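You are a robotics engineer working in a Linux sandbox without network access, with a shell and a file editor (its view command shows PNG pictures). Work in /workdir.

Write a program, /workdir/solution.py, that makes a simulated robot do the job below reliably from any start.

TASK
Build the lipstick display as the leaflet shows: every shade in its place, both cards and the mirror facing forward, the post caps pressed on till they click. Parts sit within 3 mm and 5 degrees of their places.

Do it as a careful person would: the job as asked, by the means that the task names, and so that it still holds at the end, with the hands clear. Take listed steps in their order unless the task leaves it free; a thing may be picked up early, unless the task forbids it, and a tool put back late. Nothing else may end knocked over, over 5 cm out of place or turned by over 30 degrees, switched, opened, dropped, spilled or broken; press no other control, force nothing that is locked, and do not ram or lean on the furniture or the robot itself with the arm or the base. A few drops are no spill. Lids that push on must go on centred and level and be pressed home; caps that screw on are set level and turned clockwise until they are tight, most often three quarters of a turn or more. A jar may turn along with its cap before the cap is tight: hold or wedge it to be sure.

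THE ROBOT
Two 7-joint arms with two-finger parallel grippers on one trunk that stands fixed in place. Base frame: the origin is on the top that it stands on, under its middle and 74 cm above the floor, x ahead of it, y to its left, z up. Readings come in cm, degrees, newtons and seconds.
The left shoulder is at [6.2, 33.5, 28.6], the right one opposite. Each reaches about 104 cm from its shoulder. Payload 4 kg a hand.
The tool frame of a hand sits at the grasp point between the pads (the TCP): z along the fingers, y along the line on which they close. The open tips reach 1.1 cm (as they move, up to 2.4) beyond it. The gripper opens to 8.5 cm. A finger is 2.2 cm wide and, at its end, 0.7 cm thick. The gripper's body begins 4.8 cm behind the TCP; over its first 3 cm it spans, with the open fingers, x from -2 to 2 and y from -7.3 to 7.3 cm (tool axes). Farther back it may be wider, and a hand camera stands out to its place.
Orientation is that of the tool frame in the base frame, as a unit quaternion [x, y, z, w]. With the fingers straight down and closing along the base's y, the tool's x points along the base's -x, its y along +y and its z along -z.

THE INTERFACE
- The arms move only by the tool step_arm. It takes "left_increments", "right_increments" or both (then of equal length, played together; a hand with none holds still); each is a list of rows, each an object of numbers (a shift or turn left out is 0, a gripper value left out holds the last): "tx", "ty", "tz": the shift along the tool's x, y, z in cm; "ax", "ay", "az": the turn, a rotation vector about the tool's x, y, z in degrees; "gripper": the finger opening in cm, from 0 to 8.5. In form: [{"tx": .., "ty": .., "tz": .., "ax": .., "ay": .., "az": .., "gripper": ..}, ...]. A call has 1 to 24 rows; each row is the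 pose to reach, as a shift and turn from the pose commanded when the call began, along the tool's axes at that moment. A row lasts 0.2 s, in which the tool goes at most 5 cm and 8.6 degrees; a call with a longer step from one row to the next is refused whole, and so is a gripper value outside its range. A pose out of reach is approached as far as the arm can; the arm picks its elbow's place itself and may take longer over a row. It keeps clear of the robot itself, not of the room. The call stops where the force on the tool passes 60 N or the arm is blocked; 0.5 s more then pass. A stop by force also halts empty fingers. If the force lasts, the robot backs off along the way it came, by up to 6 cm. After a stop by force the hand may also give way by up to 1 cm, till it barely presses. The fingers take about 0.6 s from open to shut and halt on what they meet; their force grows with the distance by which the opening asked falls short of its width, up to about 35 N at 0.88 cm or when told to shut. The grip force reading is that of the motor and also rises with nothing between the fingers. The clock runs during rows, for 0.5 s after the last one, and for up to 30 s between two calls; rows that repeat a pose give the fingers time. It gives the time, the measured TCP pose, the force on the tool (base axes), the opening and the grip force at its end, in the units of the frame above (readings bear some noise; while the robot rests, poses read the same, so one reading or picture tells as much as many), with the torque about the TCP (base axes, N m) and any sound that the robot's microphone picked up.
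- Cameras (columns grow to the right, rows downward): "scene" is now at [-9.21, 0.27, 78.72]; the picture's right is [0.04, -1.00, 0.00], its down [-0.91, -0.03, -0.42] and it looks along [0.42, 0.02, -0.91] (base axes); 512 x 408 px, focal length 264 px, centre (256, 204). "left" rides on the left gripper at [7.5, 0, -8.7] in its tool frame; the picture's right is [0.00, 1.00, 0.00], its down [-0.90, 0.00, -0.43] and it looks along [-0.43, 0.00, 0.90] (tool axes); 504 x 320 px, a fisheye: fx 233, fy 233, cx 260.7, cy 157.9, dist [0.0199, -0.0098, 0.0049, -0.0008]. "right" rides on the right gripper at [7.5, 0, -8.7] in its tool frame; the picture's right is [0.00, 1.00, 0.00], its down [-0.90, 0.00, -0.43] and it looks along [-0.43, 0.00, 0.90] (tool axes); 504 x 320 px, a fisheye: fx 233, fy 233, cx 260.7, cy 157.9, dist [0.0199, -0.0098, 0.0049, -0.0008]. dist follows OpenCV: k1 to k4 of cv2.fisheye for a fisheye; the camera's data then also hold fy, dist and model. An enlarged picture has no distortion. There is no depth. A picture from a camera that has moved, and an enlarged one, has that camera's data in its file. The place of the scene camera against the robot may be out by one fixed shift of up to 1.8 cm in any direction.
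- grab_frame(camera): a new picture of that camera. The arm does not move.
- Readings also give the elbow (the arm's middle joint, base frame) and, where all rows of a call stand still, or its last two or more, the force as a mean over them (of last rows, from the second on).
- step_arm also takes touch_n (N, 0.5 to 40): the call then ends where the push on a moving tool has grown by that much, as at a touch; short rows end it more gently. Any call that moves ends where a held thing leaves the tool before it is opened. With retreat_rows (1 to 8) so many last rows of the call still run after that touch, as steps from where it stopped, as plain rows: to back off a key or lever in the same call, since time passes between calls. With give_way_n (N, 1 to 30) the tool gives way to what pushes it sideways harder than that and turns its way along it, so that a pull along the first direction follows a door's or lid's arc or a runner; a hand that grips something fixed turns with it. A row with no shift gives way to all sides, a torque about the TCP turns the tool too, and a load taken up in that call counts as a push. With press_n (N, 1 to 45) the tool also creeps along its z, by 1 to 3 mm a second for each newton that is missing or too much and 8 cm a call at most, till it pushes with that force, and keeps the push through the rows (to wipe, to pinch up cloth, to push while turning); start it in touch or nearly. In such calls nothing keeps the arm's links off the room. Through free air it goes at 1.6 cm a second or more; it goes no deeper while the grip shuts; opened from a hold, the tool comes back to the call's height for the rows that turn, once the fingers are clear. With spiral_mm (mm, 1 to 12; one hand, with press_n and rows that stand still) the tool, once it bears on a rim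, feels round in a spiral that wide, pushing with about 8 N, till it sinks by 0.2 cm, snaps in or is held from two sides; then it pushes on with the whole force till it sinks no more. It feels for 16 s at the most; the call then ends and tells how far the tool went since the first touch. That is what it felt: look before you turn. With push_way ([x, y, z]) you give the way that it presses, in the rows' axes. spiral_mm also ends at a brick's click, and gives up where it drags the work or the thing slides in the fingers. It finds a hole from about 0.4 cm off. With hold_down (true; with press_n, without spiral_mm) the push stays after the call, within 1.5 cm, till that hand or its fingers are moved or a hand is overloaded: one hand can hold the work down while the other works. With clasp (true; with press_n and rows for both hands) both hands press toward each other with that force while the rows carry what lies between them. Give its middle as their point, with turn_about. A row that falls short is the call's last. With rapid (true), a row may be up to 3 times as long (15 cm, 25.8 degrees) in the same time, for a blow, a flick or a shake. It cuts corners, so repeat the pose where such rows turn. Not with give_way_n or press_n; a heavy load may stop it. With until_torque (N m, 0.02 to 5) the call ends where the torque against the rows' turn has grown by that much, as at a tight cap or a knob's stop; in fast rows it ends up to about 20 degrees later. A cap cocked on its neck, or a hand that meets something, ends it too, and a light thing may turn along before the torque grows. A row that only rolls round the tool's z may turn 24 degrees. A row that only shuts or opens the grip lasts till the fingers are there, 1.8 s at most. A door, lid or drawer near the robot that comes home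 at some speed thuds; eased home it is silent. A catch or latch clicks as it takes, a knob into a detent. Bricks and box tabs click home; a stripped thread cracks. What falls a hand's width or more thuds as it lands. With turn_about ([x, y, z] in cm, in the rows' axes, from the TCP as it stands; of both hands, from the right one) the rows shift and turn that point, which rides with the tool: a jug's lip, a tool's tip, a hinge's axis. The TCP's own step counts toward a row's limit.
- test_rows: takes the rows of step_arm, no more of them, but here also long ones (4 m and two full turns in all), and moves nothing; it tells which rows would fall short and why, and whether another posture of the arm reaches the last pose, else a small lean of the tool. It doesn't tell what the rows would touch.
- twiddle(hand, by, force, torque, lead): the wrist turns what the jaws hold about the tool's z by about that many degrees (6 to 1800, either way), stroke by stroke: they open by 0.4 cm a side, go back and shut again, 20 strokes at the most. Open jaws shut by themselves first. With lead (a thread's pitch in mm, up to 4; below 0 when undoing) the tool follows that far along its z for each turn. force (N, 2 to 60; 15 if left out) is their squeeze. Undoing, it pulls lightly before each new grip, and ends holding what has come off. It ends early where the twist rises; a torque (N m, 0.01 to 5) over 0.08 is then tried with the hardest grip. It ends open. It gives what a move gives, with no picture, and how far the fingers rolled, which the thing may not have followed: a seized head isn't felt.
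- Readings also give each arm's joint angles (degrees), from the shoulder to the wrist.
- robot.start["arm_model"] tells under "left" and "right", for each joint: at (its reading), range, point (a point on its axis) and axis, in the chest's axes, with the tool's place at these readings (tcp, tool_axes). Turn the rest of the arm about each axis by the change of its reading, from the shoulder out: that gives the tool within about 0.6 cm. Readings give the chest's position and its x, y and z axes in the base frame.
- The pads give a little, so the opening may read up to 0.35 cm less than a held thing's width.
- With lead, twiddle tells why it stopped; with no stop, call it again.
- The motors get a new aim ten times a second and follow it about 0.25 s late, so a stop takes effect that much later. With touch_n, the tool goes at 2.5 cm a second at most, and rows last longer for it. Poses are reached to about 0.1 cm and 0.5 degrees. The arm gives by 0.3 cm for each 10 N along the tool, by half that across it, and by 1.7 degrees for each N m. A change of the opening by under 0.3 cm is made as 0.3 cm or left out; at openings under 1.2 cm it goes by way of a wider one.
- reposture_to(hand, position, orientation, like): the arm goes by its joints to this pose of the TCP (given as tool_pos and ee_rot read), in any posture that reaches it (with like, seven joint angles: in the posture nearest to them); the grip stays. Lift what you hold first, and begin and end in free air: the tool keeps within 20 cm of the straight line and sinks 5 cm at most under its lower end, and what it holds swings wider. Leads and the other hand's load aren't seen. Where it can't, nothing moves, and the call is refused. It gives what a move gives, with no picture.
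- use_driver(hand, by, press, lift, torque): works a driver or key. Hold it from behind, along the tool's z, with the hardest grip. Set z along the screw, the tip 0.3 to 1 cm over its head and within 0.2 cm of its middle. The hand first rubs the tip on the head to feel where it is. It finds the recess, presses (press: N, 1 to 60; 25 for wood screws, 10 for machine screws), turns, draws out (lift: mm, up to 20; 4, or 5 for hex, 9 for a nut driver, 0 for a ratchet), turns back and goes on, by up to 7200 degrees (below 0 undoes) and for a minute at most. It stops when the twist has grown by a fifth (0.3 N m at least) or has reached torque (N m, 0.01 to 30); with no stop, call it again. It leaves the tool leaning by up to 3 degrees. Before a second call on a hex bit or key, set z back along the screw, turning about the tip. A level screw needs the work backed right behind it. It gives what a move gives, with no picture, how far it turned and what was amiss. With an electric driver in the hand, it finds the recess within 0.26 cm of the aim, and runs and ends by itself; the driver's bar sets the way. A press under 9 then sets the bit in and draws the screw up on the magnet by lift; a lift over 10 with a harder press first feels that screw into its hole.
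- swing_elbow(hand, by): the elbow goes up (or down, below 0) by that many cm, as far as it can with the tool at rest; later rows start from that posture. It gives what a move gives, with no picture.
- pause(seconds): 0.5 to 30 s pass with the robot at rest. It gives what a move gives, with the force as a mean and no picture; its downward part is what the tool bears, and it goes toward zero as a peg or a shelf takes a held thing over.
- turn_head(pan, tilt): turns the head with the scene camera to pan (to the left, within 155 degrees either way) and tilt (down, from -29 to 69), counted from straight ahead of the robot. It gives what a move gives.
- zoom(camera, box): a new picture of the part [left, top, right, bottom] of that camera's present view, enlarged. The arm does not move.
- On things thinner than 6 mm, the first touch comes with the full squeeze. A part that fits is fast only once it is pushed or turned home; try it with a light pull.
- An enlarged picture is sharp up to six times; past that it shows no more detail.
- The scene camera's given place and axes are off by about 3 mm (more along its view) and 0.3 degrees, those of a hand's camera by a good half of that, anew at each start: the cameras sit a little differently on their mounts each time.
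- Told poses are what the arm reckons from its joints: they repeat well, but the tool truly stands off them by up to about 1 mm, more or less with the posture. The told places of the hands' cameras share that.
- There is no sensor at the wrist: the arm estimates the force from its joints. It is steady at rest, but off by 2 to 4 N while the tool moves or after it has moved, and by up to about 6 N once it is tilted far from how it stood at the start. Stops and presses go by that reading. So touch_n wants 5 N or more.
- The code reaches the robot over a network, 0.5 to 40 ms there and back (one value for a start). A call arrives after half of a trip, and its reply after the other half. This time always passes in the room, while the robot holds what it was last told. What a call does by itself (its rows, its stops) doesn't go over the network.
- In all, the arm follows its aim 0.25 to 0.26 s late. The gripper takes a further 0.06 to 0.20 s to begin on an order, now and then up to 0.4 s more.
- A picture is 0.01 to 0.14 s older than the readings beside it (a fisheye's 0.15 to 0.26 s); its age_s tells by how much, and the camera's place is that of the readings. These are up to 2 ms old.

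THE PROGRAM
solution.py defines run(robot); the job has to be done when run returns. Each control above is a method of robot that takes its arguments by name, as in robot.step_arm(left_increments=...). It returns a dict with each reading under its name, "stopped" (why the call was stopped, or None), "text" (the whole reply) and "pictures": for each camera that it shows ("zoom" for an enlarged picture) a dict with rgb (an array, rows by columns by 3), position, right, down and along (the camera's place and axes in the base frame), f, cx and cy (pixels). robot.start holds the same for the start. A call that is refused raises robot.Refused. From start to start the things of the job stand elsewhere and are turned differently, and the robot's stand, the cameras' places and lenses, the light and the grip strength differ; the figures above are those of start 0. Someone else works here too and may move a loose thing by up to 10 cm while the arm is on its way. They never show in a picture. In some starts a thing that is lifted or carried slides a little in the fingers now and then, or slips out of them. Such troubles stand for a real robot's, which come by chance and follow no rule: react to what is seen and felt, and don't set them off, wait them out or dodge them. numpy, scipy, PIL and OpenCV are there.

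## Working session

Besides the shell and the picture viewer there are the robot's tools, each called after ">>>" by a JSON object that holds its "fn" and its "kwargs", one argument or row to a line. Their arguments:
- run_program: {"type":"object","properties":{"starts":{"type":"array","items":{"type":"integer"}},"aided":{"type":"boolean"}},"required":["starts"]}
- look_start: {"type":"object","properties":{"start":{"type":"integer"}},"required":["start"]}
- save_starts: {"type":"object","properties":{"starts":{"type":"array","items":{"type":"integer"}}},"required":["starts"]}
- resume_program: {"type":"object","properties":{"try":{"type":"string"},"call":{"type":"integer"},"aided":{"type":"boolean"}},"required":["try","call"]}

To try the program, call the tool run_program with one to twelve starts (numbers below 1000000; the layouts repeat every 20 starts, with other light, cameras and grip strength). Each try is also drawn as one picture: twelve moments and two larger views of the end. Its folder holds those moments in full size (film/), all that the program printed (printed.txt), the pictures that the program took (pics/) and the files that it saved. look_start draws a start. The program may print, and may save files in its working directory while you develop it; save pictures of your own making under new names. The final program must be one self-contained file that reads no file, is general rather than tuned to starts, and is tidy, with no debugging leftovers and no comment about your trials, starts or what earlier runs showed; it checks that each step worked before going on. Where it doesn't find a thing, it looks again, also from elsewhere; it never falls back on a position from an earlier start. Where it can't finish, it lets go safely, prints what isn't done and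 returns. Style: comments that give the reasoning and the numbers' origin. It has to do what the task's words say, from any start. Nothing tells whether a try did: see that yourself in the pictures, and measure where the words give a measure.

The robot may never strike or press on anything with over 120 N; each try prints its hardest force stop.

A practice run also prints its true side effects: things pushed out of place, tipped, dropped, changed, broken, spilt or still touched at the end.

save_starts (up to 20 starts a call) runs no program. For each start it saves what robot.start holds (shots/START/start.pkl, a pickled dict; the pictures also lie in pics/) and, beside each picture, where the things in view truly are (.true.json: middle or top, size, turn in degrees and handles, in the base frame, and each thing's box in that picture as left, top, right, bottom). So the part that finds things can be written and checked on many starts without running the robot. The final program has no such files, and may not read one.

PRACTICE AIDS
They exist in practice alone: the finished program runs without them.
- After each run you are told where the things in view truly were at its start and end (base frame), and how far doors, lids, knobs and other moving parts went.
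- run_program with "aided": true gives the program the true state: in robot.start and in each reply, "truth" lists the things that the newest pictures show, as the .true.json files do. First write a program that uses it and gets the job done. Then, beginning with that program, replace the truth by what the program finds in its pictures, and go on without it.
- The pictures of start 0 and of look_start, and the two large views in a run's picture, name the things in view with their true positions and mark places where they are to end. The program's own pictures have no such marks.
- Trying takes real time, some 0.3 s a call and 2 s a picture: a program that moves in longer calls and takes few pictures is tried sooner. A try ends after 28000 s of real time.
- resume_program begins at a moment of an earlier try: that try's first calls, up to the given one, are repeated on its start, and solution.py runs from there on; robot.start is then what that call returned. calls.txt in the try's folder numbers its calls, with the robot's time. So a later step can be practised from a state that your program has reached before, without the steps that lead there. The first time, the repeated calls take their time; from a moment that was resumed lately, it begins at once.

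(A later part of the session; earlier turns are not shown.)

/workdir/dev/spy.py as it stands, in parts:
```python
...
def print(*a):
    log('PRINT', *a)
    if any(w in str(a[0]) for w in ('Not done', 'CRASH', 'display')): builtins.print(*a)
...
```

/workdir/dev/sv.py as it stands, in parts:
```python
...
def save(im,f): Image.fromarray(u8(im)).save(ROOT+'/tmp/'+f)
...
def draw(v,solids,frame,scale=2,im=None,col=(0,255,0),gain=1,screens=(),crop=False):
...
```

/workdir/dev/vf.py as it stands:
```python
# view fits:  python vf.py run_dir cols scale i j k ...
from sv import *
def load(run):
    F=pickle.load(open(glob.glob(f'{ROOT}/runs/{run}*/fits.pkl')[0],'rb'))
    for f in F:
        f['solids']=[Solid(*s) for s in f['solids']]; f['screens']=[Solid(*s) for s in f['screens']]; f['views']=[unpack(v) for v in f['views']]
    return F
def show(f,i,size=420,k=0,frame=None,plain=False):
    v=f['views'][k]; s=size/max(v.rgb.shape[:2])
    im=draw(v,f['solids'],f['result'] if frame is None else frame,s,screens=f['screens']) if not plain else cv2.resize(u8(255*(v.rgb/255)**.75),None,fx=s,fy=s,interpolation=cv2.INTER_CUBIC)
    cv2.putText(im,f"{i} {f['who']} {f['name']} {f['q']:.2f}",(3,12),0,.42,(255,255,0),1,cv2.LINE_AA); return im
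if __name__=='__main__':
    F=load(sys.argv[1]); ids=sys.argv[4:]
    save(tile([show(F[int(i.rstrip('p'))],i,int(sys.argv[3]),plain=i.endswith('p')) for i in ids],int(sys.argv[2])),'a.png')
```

```bash
cd /workdir && sed -n '/PLAN shade/,$p' runs/016_start0/log.txt | cut -c1-190; echo; sed -n '/PLAN shade/,$p' runs/016_start2/log.txt | cut -c1-160 | head -12; echo; sed -n '/^\[42[0-9] /,/^\[49[0-9] /p' runs/016_start2/log.txt | cut -c1-150 | grep -v " test " | head -40; sed -n '430,470p' runs/016_start2/calls.txt | cut -c1-110
```

```text
[659 701s] PLAN shade strip [37.68 31.51  0.5 ] yaw -0.2 tilt 0.0 -> left pick yaw -90 put yaw -90 lean 0 cost 3.1
[674 719s]  fit#165 take shade strip d [ 0.05 -0.    0.  ] [0.   0.   0.04] q 0.96 TRUE gap [-0.03 -0.    0.  ] tilt 0 yaw -90.0
[676 722s]  step l 9 {'touch_n': 8} pos [37.8  35.88  8.09] F [-0.5 -0.5  0.6] w 2.35 0.0 |  
[678 724s]  fit#166 take shade strip d [0.02 0.17 0.  ] [ 0.    0.   -0.01] q 0.98 TRUE gap [-0.05 -0.17  0.  ] tilt 0 yaw -90.0
[680 726s]  step l 6 {'touch_n': 8} pos [37.73 36.11  5.24] F [-0.5  1.   1.4] w 2.35 0.1 |  
[682 727s]  fit#167 take shade strip d [ 0.   -0.18  0.  ] [0.   0.   0.01] q 0.96 TRUE gap [-0.06  0.    0.  ] tilt 0 yaw -90.0
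[684 729s]  step l 1 {} pos [37.74 35.92  5.26] F [-0.4  0.2  1.7] w 0.28 29.8 |  
[686 730s]  fit#168 take shade strip d [0.01 0.01 0.  ] [0. 0. 0.] q 0.96 TRUE gap [-0.07 -0.    0.  ] tilt 0 yaw -90.0
[687 731s]  step l 5 {} pos [37.86 35.89  8.35] F [1.3 1.3 0.7] w 0.0 28.0 | stopped in row 5 (left hand): the held thing left the tool 
[687 731s] PRINT the shade strip has slipped out of the fingers
[687 731s] PRINT Not done: the shade strip has slipped out of the fingers
[687 731s] cpu 42 MB 591

[731 815s] PLAN shade strip [32.81 26.47  0.5 ] yaw 0.1 tilt 0.0 -> left pick yaw -90 put yaw -90 lean 0 cost 3.2
[745 834s]  fit#168 take shade strip d [ 0.05 -0.    0.  ] [ 0.    0.   -0.04] q 0.97 TRUE gap [-0.16  0.04  0.  ] tilt 0 yaw -90.0
[747 837s]  step l 9 {'touch_n': 8} pos [32.67 31.02  8.14] F [-1.5 -2.8  1.8] w 2.28 0.0 |  
[749 838s]  fit#169 take shade strip d [0.   0.03 0.  ] [ 0.    0.   -0.03] q 0.96 TRUE gap [-0.16  0.01  0.  ] tilt 0 yaw -90.0
[751 840s]  step l 6 {'touch_n': 8} pos [32.68 31.06  5.34] F [-0.4  0.   1.5] w 2.28 0.1 |  
[753 841s]  fit#170 take shade strip d [0.01 0.23 0.  ] [0.   0.   0.02] q 0.95 TRUE gap [-0.17 -0.22  0.  ] tilt 0 yaw -90.0
[755 843s]  step l 1 {} pos [32.74 31.27  5.25] F [-2.7 -1.9  1.8] w 0.26 29.1 |  
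[757 844s]  fit#171 take shade strip d [-0.    0.05  0.  ] [0. 0. 0.] q 0.92 TRUE gap [-0.16 -0.28  0.  ] tilt 0 yaw -90.0
[765 857s]  fit#173 regard/lower shade strip d [ 0.    0.   -0.08] [-0.    0.76  0.15] q 0.49 TRUE gap [-0.1  -0.24  0.17] tilt 0 yaw -90.0
[765 857s]  fit#174 regard/lower shade strip d [-0.   -0.01 -0.97] [-0.   -0.87  0.09] q 0.74 TRUE gap [-0.09 -0.19  0.93] tilt 0 yaw -90.0
[765 857s]  REGARD shade strip foot moved [ 0.06  0.01 -0.91] [-0.09 -0.93  0.07] TRUE gap [-0.09 -0.19  0.93] tilt 0 yaw -90.0
[768 858s]  fit#176 regard/lower shade strip d [-0.    0.   -0.03] [-0.   -0.61  0.03] q 0.72 TRUE gap [-0.12 -0.2   0.9 ] tilt 1 yaw -90.0

430 483.3 s step_arm
431 484.4 s pause
432 484.4 s zoom
433 485.2 s step_arm
434 488.3 s step_arm
435 489.3 s pause
436 489.3 s zoom
437 491.5 s step_arm
438 492.9 s step_arm
439 494.1 s step_arm
440 494.9 s swing_elbow
441 494.9 s test_rows
442 495.9 s step_arm
443 496.9 s pause
444 496.9 s zoom
445 496.9 s zoom
446 497.8 s step_arm
447 501.7 s step_arm
448 503.2 s swing_elbow
449 503.3 s test_rows
450 504.2 s step_arm
451 505.2 s pause
452 505.2 s zoom
453 505.3 s zoom
454 506.1 s step_arm
455 510.1 s step_arm
456 510.9 s swing_elbow
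457 511.0 s test_rows
458 511.9 s step_arm
459 512.9 s pause
460 512.9 s zoom
461 513.0 s zoom
462 513.6 s test_rows
463 514.9 s step_arm
464 516.4 s step_arm
465 517.2 s swing_elbow
466 518.0 s step_arm
467 519.2 s test_rows
468 519.2 s test_rows
469 519.7 s test_rows
470 519.7 s test_rows
```

```bash
cd /workdir/dev && cat > t1.py <<'E'
from vf import *
F=load('016_start2')
ids=[i for i,f in enumerate(F) if 'strip' in f['name']]
print([(i,F[i]['who'][:8]) for i in ids[:10]])
def big(i,half=5):
    f=F[i]; v=f['views'][0]; im=draw(v,f['solids'],f['result'],3,screens=f['screens']); c=im.shape[1]//2
    return im[:900,c-150:c+150]
save(np.hstack([big(i) for i in (ids[1],ids[2],ids[4],ids[5],ids[7],ids[8])]),'a.png')
E
rm -f ../tmp/a.png; python3 t1.py
```

```text
[(168, 'take'), (169, 'take'), (170, 'take'), (171, 'take'), (172, 'regard/l'), (173, 'regard/l'), (174, 'regard/l'), (175, 'regard/l'), (176, 'regard/l'), (177, 'regard/l')]
```

View /workdir/tmp/a.png

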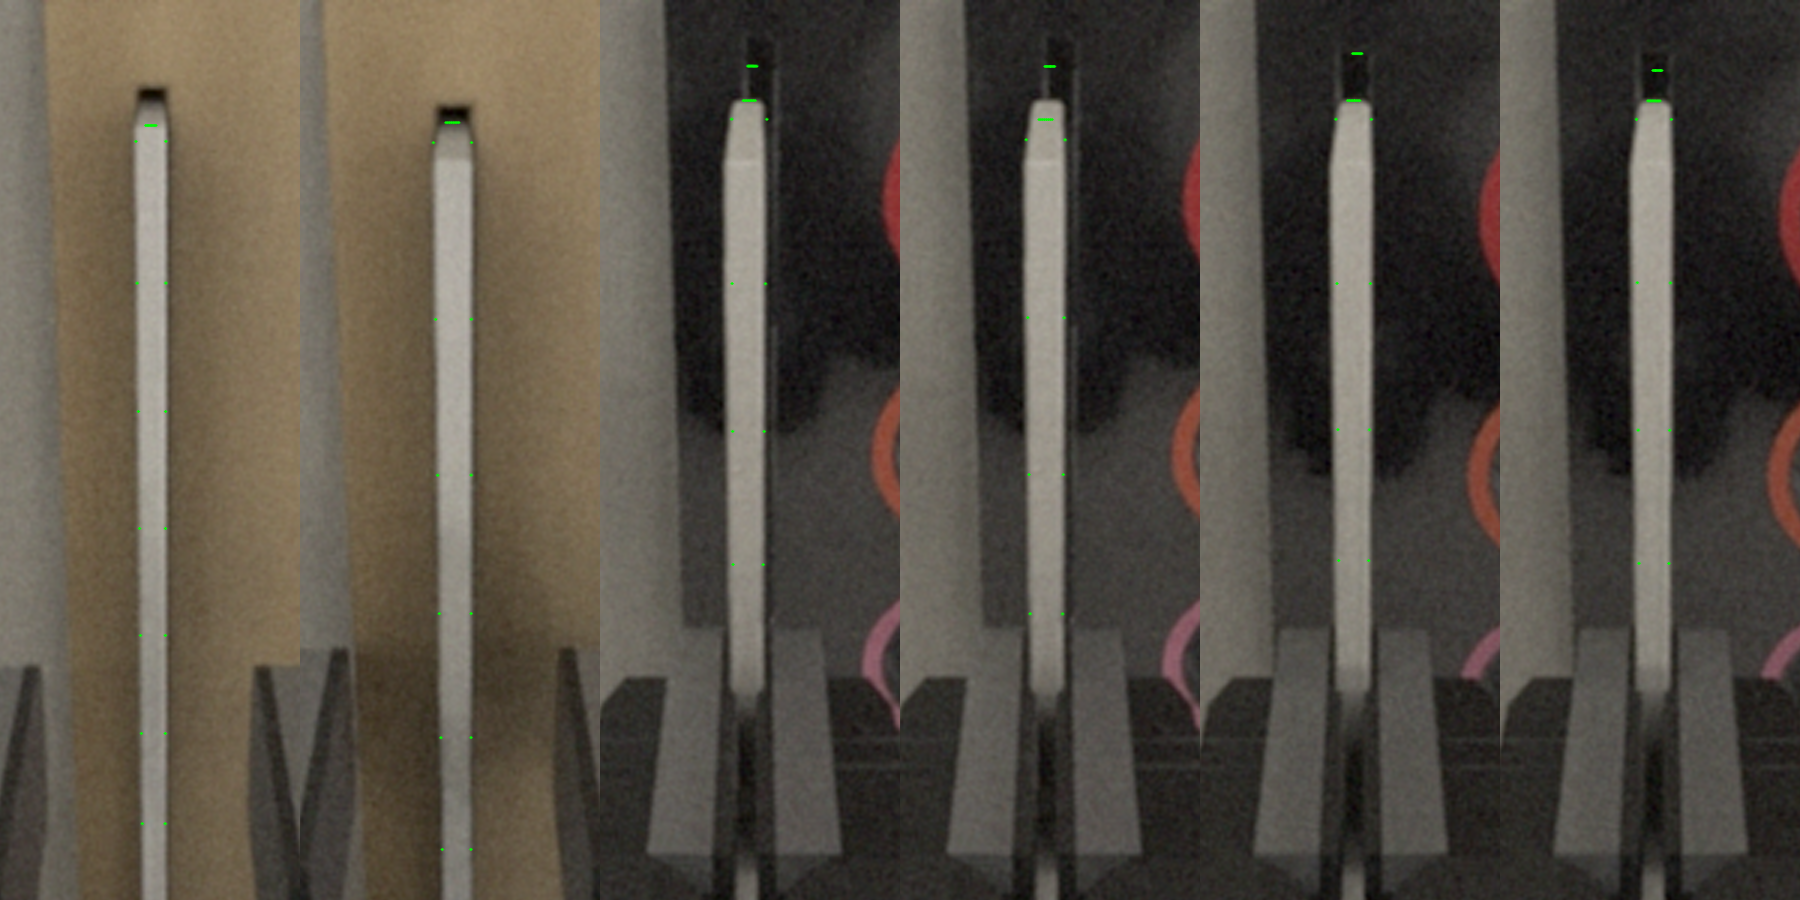

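```bash
cd /workdir && awk -F'[][ ]' '$2>=420 && $2<=530' runs/016_start2/log.txt | cut -c1-150 | grep -v " test \|regard/" | head -36; grep -m1 " test " runs/016_start2/log.txt; echo; awk -F'[][ ]' '$2>=430' runs/016_start7/log.txt | cut -c1-130 | grep "PLAN\|PRINT\|spot"; awk -F'[][ ]' '$2>=925 && $2<=975' runs/016_start6/log.txt | cut -c1-130 | grep "PLAN\|PRINT\|spot"
```

```text
[432 484s]  fit#79 take post cap d [-0.01  0.08  0.  ] [0. 0. 0.] q 0.67 
[434 488s]  step r 13 {'touch_n': 8} pos [12.99 17.37  5.93] F [-0.8 -2.   0.6] w 4.46 0.1 |  
[436 489s]  fit#80 take post cap d [ 0.05 -0.25  0.  ] [0. 0. 0.] q 0.1 
[436 489s] PRINT the post cap is no longer where it was
[461 513s]  fit#81 spot post cap d [ 0.3  -0.13  0.  ] [0. 0. 0.] q 0.66 
[461 513s] PLAN post cap [ 7.55 18.67  0.  ] yaw -0.0 tilt 0.0 -> right pick yaw -150 put yaw -90 lean 0 cost 2.9
[464 516s]  step r 6 {} pos [ 9.14 17.38 36.96] F [-0.7  1.  -0.6] w 4.49 0.0 | right hand out of reach, approached as far as the arm can: row 5 (row 
[465 517s] PRINT the right arm falls short
[466 518s]  step r 4 {} pos [ 9.15 17.39 37.02] F [-1.1  0.7 -0.4] w 4.49 0.0 | right hand out of reach, approached as far as the arm can: row 1 (row 
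[466 518s] PLAN post cap [ 7.55 18.67  0.  ] yaw -0.0 tilt 0.0 -> right pick yaw -150 put yaw -90 lean 20 cost 4.0
[466 518s] PLAN post cap [ 7.55 18.67  0.  ] yaw -0.0 tilt 0.0 -> right pick yaw -15 put yaw -90 lean 20 cost 4.0
[466 518s] PLAN post cap [ 7.55 18.67  0.  ] yaw -0.0 tilt 0.0 -> right pick yaw 180 put yaw -90 lean 20 cost 4.0
[468 518s] PLAN post cap [ 7.55 18.67  0.  ] yaw -0.0 tilt 0.0 -> right pick yaw 15 put yaw -90 lean 20 cost 4.0
[470 518s] PLAN post cap [ 7.55 18.67  0.  ] yaw -0.0 tilt 0.0 -> right pick yaw 150 put yaw -90 lean 20 cost 4.1
[473 523s]  step r 11 {} pos [ 9.  17.5 35.9] F [-1.5 -1.2 -1.5] w 4.49 0.1 | right hand out of reach, approached as far as the arm can: row 2 (row 2:
[474 524s] PRINT the right arm falls short
[475 525s]  step r 4 {} pos [ 9.   17.49 35.92] F [-1.5 -1.2 -1.5] w 4.49 0.1 | right hand out of reach, approached as far as the arm can: row 1 (row 
[475 525s] PLAN post cap [ 7.55 18.67  0.  ] yaw -0.0 tilt 0.0 -> right pick yaw -150 put yaw -90 lean 20 cost 4.0
[475 525s] PLAN post cap [ 7.55 18.67  0.  ] yaw -0.0 tilt 0.0 -> right pick yaw -15 put yaw -90 lean 20 cost 4.0
[475 525s] PLAN post cap [ 7.55 18.67  0.  ] yaw -0.0 tilt 0.0 -> right pick yaw 180 put yaw -90 lean 20 cost 4.0
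[477 525s] PLAN post cap [ 7.55 18.67  0.  ] yaw -0.0 tilt 0.0 -> right pick yaw 15 put yaw -90 lean 20 cost 4.0
[479 525s] PLAN post cap [ 7.55 18.67  0.  ] yaw -0.0 tilt 0.0 -> left pick yaw 75 put yaw -90 lean 20 cost 4.1
[495 553s]  fit#82 take post cap d [-0.   -0.12  0.  ] [0. 0. 0.] q 0.8 
[497 557s]  step l 13 {'touch_n': 8} pos [ 7.23 18.07  6.13] F [-1.9 -0.9  1.9] w 4.46 0.1 |  
[499 558s]  fit#83 take post cap d [-0.01 -0.01  0.  ] [0. 0. 0.] q 0.71 
[501 561s]  step l 7 {'touch_n': 8} pos [ 7.25 18.15  2.79] F [-0.3 -0.9  1.4] w 4.46 0.0 |  
[503 562s]  fit#84 take post cap d [-0.02 -0.01  0.  ] [0. 0. 0.] q 0.61 
[505 564s]  step l 1 {} pos [ 7.25 18.09  2.9 ] F [-0.7 -0.6 -0.5] w 2.31 34.8 |  
[507 565s]  fit#85 take post cap d [-0.02  0.06  0.  ] [0. 0. 0.] q 0.58 
[516 577s]  REGARD post cap foot moved [-0.01 -0.02  0.04] [-0.03 -0.08 -0.03] 
[519 579s]  REGARD post cap foot moved [ 0.   -0.01 -0.02] [-0.08 -0.06  0.02] 
[520 579s]  fit#92 sight post cap d [ 0.01 -0.12  0.  ] [0. 0. 0.] q 0.7 
[523 583s]  step l 10 {'touch_n': 6} pos [ 34.25 -17.15  19.9 ] F [0.3 1.  2. ] w 2.31 34.9 |  
[524 584s]  step l 5 {'touch_n': 6} pos [ 34.24 -17.16  19.85] F [0.5 0.3 3.5] w 2.31 34.3 | stopped in row 5 (left hand): TOUCH 
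[526 586s]  REGARD post cap foot moved [ 0.14  0.02 -0.1 ] [-0.12 -4.06 -0.04] 
[526 586s] PRINT post cap foot at [ 0.06 -0.18  0.07] 0.06
[467 518s]  test right hand would fall short: row 2, 3, 4, 5, 6, 7, 8, 9 (row 2: the arm would meet the other arm; short by 0.6 cm and 7.0 degrees; another posture of the arm reaches the last pose)

[448 481s] PRINT post cap foot at [ 0.08 -0.03  0.14] 0.05
[458 496s] PLAN post cap [16.15 24.76  0.  ] yaw -0.0 tilt 0.0 -> right pick yaw -120 put yaw -90 lean 0 cost 3.1
[458 496s] PLAN post cap [16.15 24.76  0.  ] yaw -0.0 tilt 0.0 -> right pick yaw -135 put yaw -90 lean 20 cost 4.2
[458 496s] PLAN post cap [16.15 24.76  0.  ] yaw -0.0 tilt 0.0 -> right pick yaw -165 put yaw -90 lean 20 cost 4.2
[465 507s] PRINT the right arm finds no free way
[466 509s] PLAN post cap [16.15 24.76  0.  ] yaw -0.0 tilt 0.0 -> right pick yaw -120 put yaw -90 lean 0 cost 3.1
[466 509s] PLAN post cap [16.15 24.76  0.  ] yaw -0.0 tilt 0.0 -> right pick yaw -135 put yaw -90 lean 20 cost 4.2
[466 509s] PLAN post cap [16.15 24.76  0.  ] yaw -0.0 tilt 0.0 -> right pick yaw -105 put yaw -90 lean 20 cost 4.3
[506 560s] PRINT post cap foot at [0.   0.03 0.11] 0.01
[516 575s] PLAN gloss riser [22.27 38.77  0.  ] yaw 4.4 tilt 0.0 none
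[516 575s] PRINT no arm can bring the gloss riser to its place
[517 578s] PLAN gloss riser [22.27 38.77  0.  ] yaw 4.4 tilt 0.0 none
[517 578s] PRINT no arm can bring the gloss riser to its place
[518 581s] PLAN gloss riser [22.27 38.77  0.  ] yaw 4.4 tilt 0.0 none
[518 581s] PRINT no arm can bring the gloss riser to its place
[519 584s] PLAN gloss riser [22.27 38.77  0.  ] yaw 4.4 tilt 0.0 none
[519 584s] PRINT no arm can bring the gloss riser to its place
[519 584s] PRINT Not done: no arm can bring the gloss riser to its place
[933 1026s] PRINT orange lipstick foot at [ 0.06  0.03 -0.02] 0.1
[937 1031s] PLAN pink lipstick [ 16.43 -32.61   0.  ] yaw -0.0 tilt 0.0 -> left pick yaw -165 put yaw 60 lean 20 cost 4.3
[937 1031s] PLAN pink lipstick [ 16.43 -32.61   0.  ] yaw -0.0 tilt 0.0 -> left pick yaw -135 put yaw 60 lean 20 cost 4.4
[937 1031s] PLAN pink lipstick [ 16.43 -32.61   0.  ] yaw -0.0 tilt 0.0 -> left pick yaw -165 put yaw 60 lean 30 cost 4.5
[937 1031s] PLAN pink lipstick [ 16.43 -32.61   0.  ] yaw -0.0 tilt 0.0 -> left pick yaw -150 put yaw 60 lean 30 cost 4.5
[945 1050s] PRINT the left arm finds no free way
[946 1052s] PLAN pink lipstick [ 16.43 -32.61   0.  ] yaw -0.0 tilt 0.0 -> left pick yaw -165 put yaw 60 lean 20 cost 4.3
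[946 1052s] PLAN pink lipstick [ 16.43 -32.61   0.  ] yaw -0.0 tilt 0.0 -> left pick yaw -135 put yaw 60 lean 20 cost 4.4
[946 1052s] PLAN pink lipstick [ 16.43 -32.61   0.  ] yaw -0.0 tilt 0.0 -> left pick yaw -165 put yaw 60 lean 30 cost 4.5
[946 1052s] PLAN pink lipstick [ 16.43 -32.61   0.  ] yaw -0.0 tilt 0.0 -> left pick yaw -135 put yaw 60 lean 30 cost 4.6
[946 1052s] PLAN pink lipstick [ 16.43 -32.61   0.  ] yaw -0.0 tilt 0.0 -> left pick yaw -120 put yaw 60 lean 30 cost 4.6
[946 1052s] PLAN pink lipstick [ 16.43 -32.61   0.  ] yaw -0.0 tilt 0.0 -> left pick yaw -165 put yaw 60 lean 40 cost 5.1
[946 1052s] PLAN pink lipstick [ 16.43 -32.61   0.  ] yaw -0.0 tilt 0.0 -> left pick yaw -150 put yaw 60 lean 40 cost 5.1
[946 1052s] PLAN pink lipstick [ 16.43 -32.61   0.  ] yaw -0.0 tilt 0.0 -> left pick yaw -135 put yaw 60 lean 40 cost 5.1
[946 1052s] PLAN pink lipstick [ 16.43 -32.61   0.  ] yaw -0.0 tilt 0.0 -> left pick yaw -120 put yaw 60 lean 40 cost 5.1
[946 1052s] PLAN pink lipstick [ 16.43 -32.61   0.  ] yaw -0.0 tilt 0.0 -> right pick yaw 135 put yaw -60 lean 30 cost 5.3
[946 1052s] PLAN pink lipstick [ 16.43 -32.61   0.  ] yaw -0.0 tilt 0.0 -> right pick yaw 135 put yaw -75 lean 30 cost 5.3
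[946 1052s] PLAN pink lipstick [ 16.43 -32.61   0.  ] yaw -0.0 tilt 0.0 -> left pick yaw -150 put yaw 60 lean 50 cost 5.7
[946 1052s] PLAN pink lipstick [ 16.43 -32.61   0.  ] yaw -0.0 tilt 0.0 -> right pick yaw -135 put yaw -120 lean 30 cost 2.9
[946 1052s] PLAN pink lipstick [ 16.43 -32.61   0.  ] yaw -0.0 tilt 0.0 -> right pick yaw -135 put yaw -135 lean 30 cost 2.9
[946 1052s] PLAN pink lipstick [ 16.43 -32.61   0.  ] yaw -0.0 tilt 0.0 -> right pick yaw -135 put yaw -150 lean 30 cost 2.9
[946 1052s] PLAN pink lipstick [ 16.43 -32.61   0.  ] yaw -0.0 tilt 0.0 -> right pick yaw -135 put yaw -165 lean 30 cost 2.9
[946 1052s] PLAN pink lipstick [ 16.43 -32.61   0.  ] yaw -0.0 tilt 0.0 -> right pick yaw -135 put yaw 180 lean 30 cost 2.9
[946 1052s] PLAN pink lipstick [ 16.43 -32.61   0.  ] yaw -0.0 tilt 0.0 -> right pick yaw -135 put yaw 165 lean 30 cost 2.9
[946 1052s] PLAN pink lipstick [ 16.43 -32.61   0.  ] yaw -0.0 tilt 0.0 -> right pick yaw -135 put yaw 150 lean 30 cost 2.9
[946 1052s] PLAN pink lipstick [ 16.43 -32.61   0.  ] yaw -0.0 tilt 0.0 -> left pick yaw -165 put yaw 135 lean 20 cost 3.5
[946 1052s] PLAN pink lipstick [ 16.43 -32.61   0.  ] yaw -0.0 tilt 0.0 -> left pick yaw -135 put yaw 135 lean 20 cost 3.6
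[946 1052s] PLAN pink lipstick [ 16.43 -32.61   0.  ] yaw -0.0 tilt 0.0 -> right pick yaw -120 put yaw -120 lean 40 cost 3.6
[946 1052s] PLAN pink lipstick [ 16.43 -32.61   0.  ] yaw -0.0 tilt 0.0 -> right pick yaw -120 put yaw 150 lean 40 cost 3.6
[946 1052s] PLAN pink lipstick [ 16.43 -32.61   0.  ] yaw -0.0 tilt 0.0 -> left pick yaw -165 put yaw 120 lean 30 cost 4.1
```

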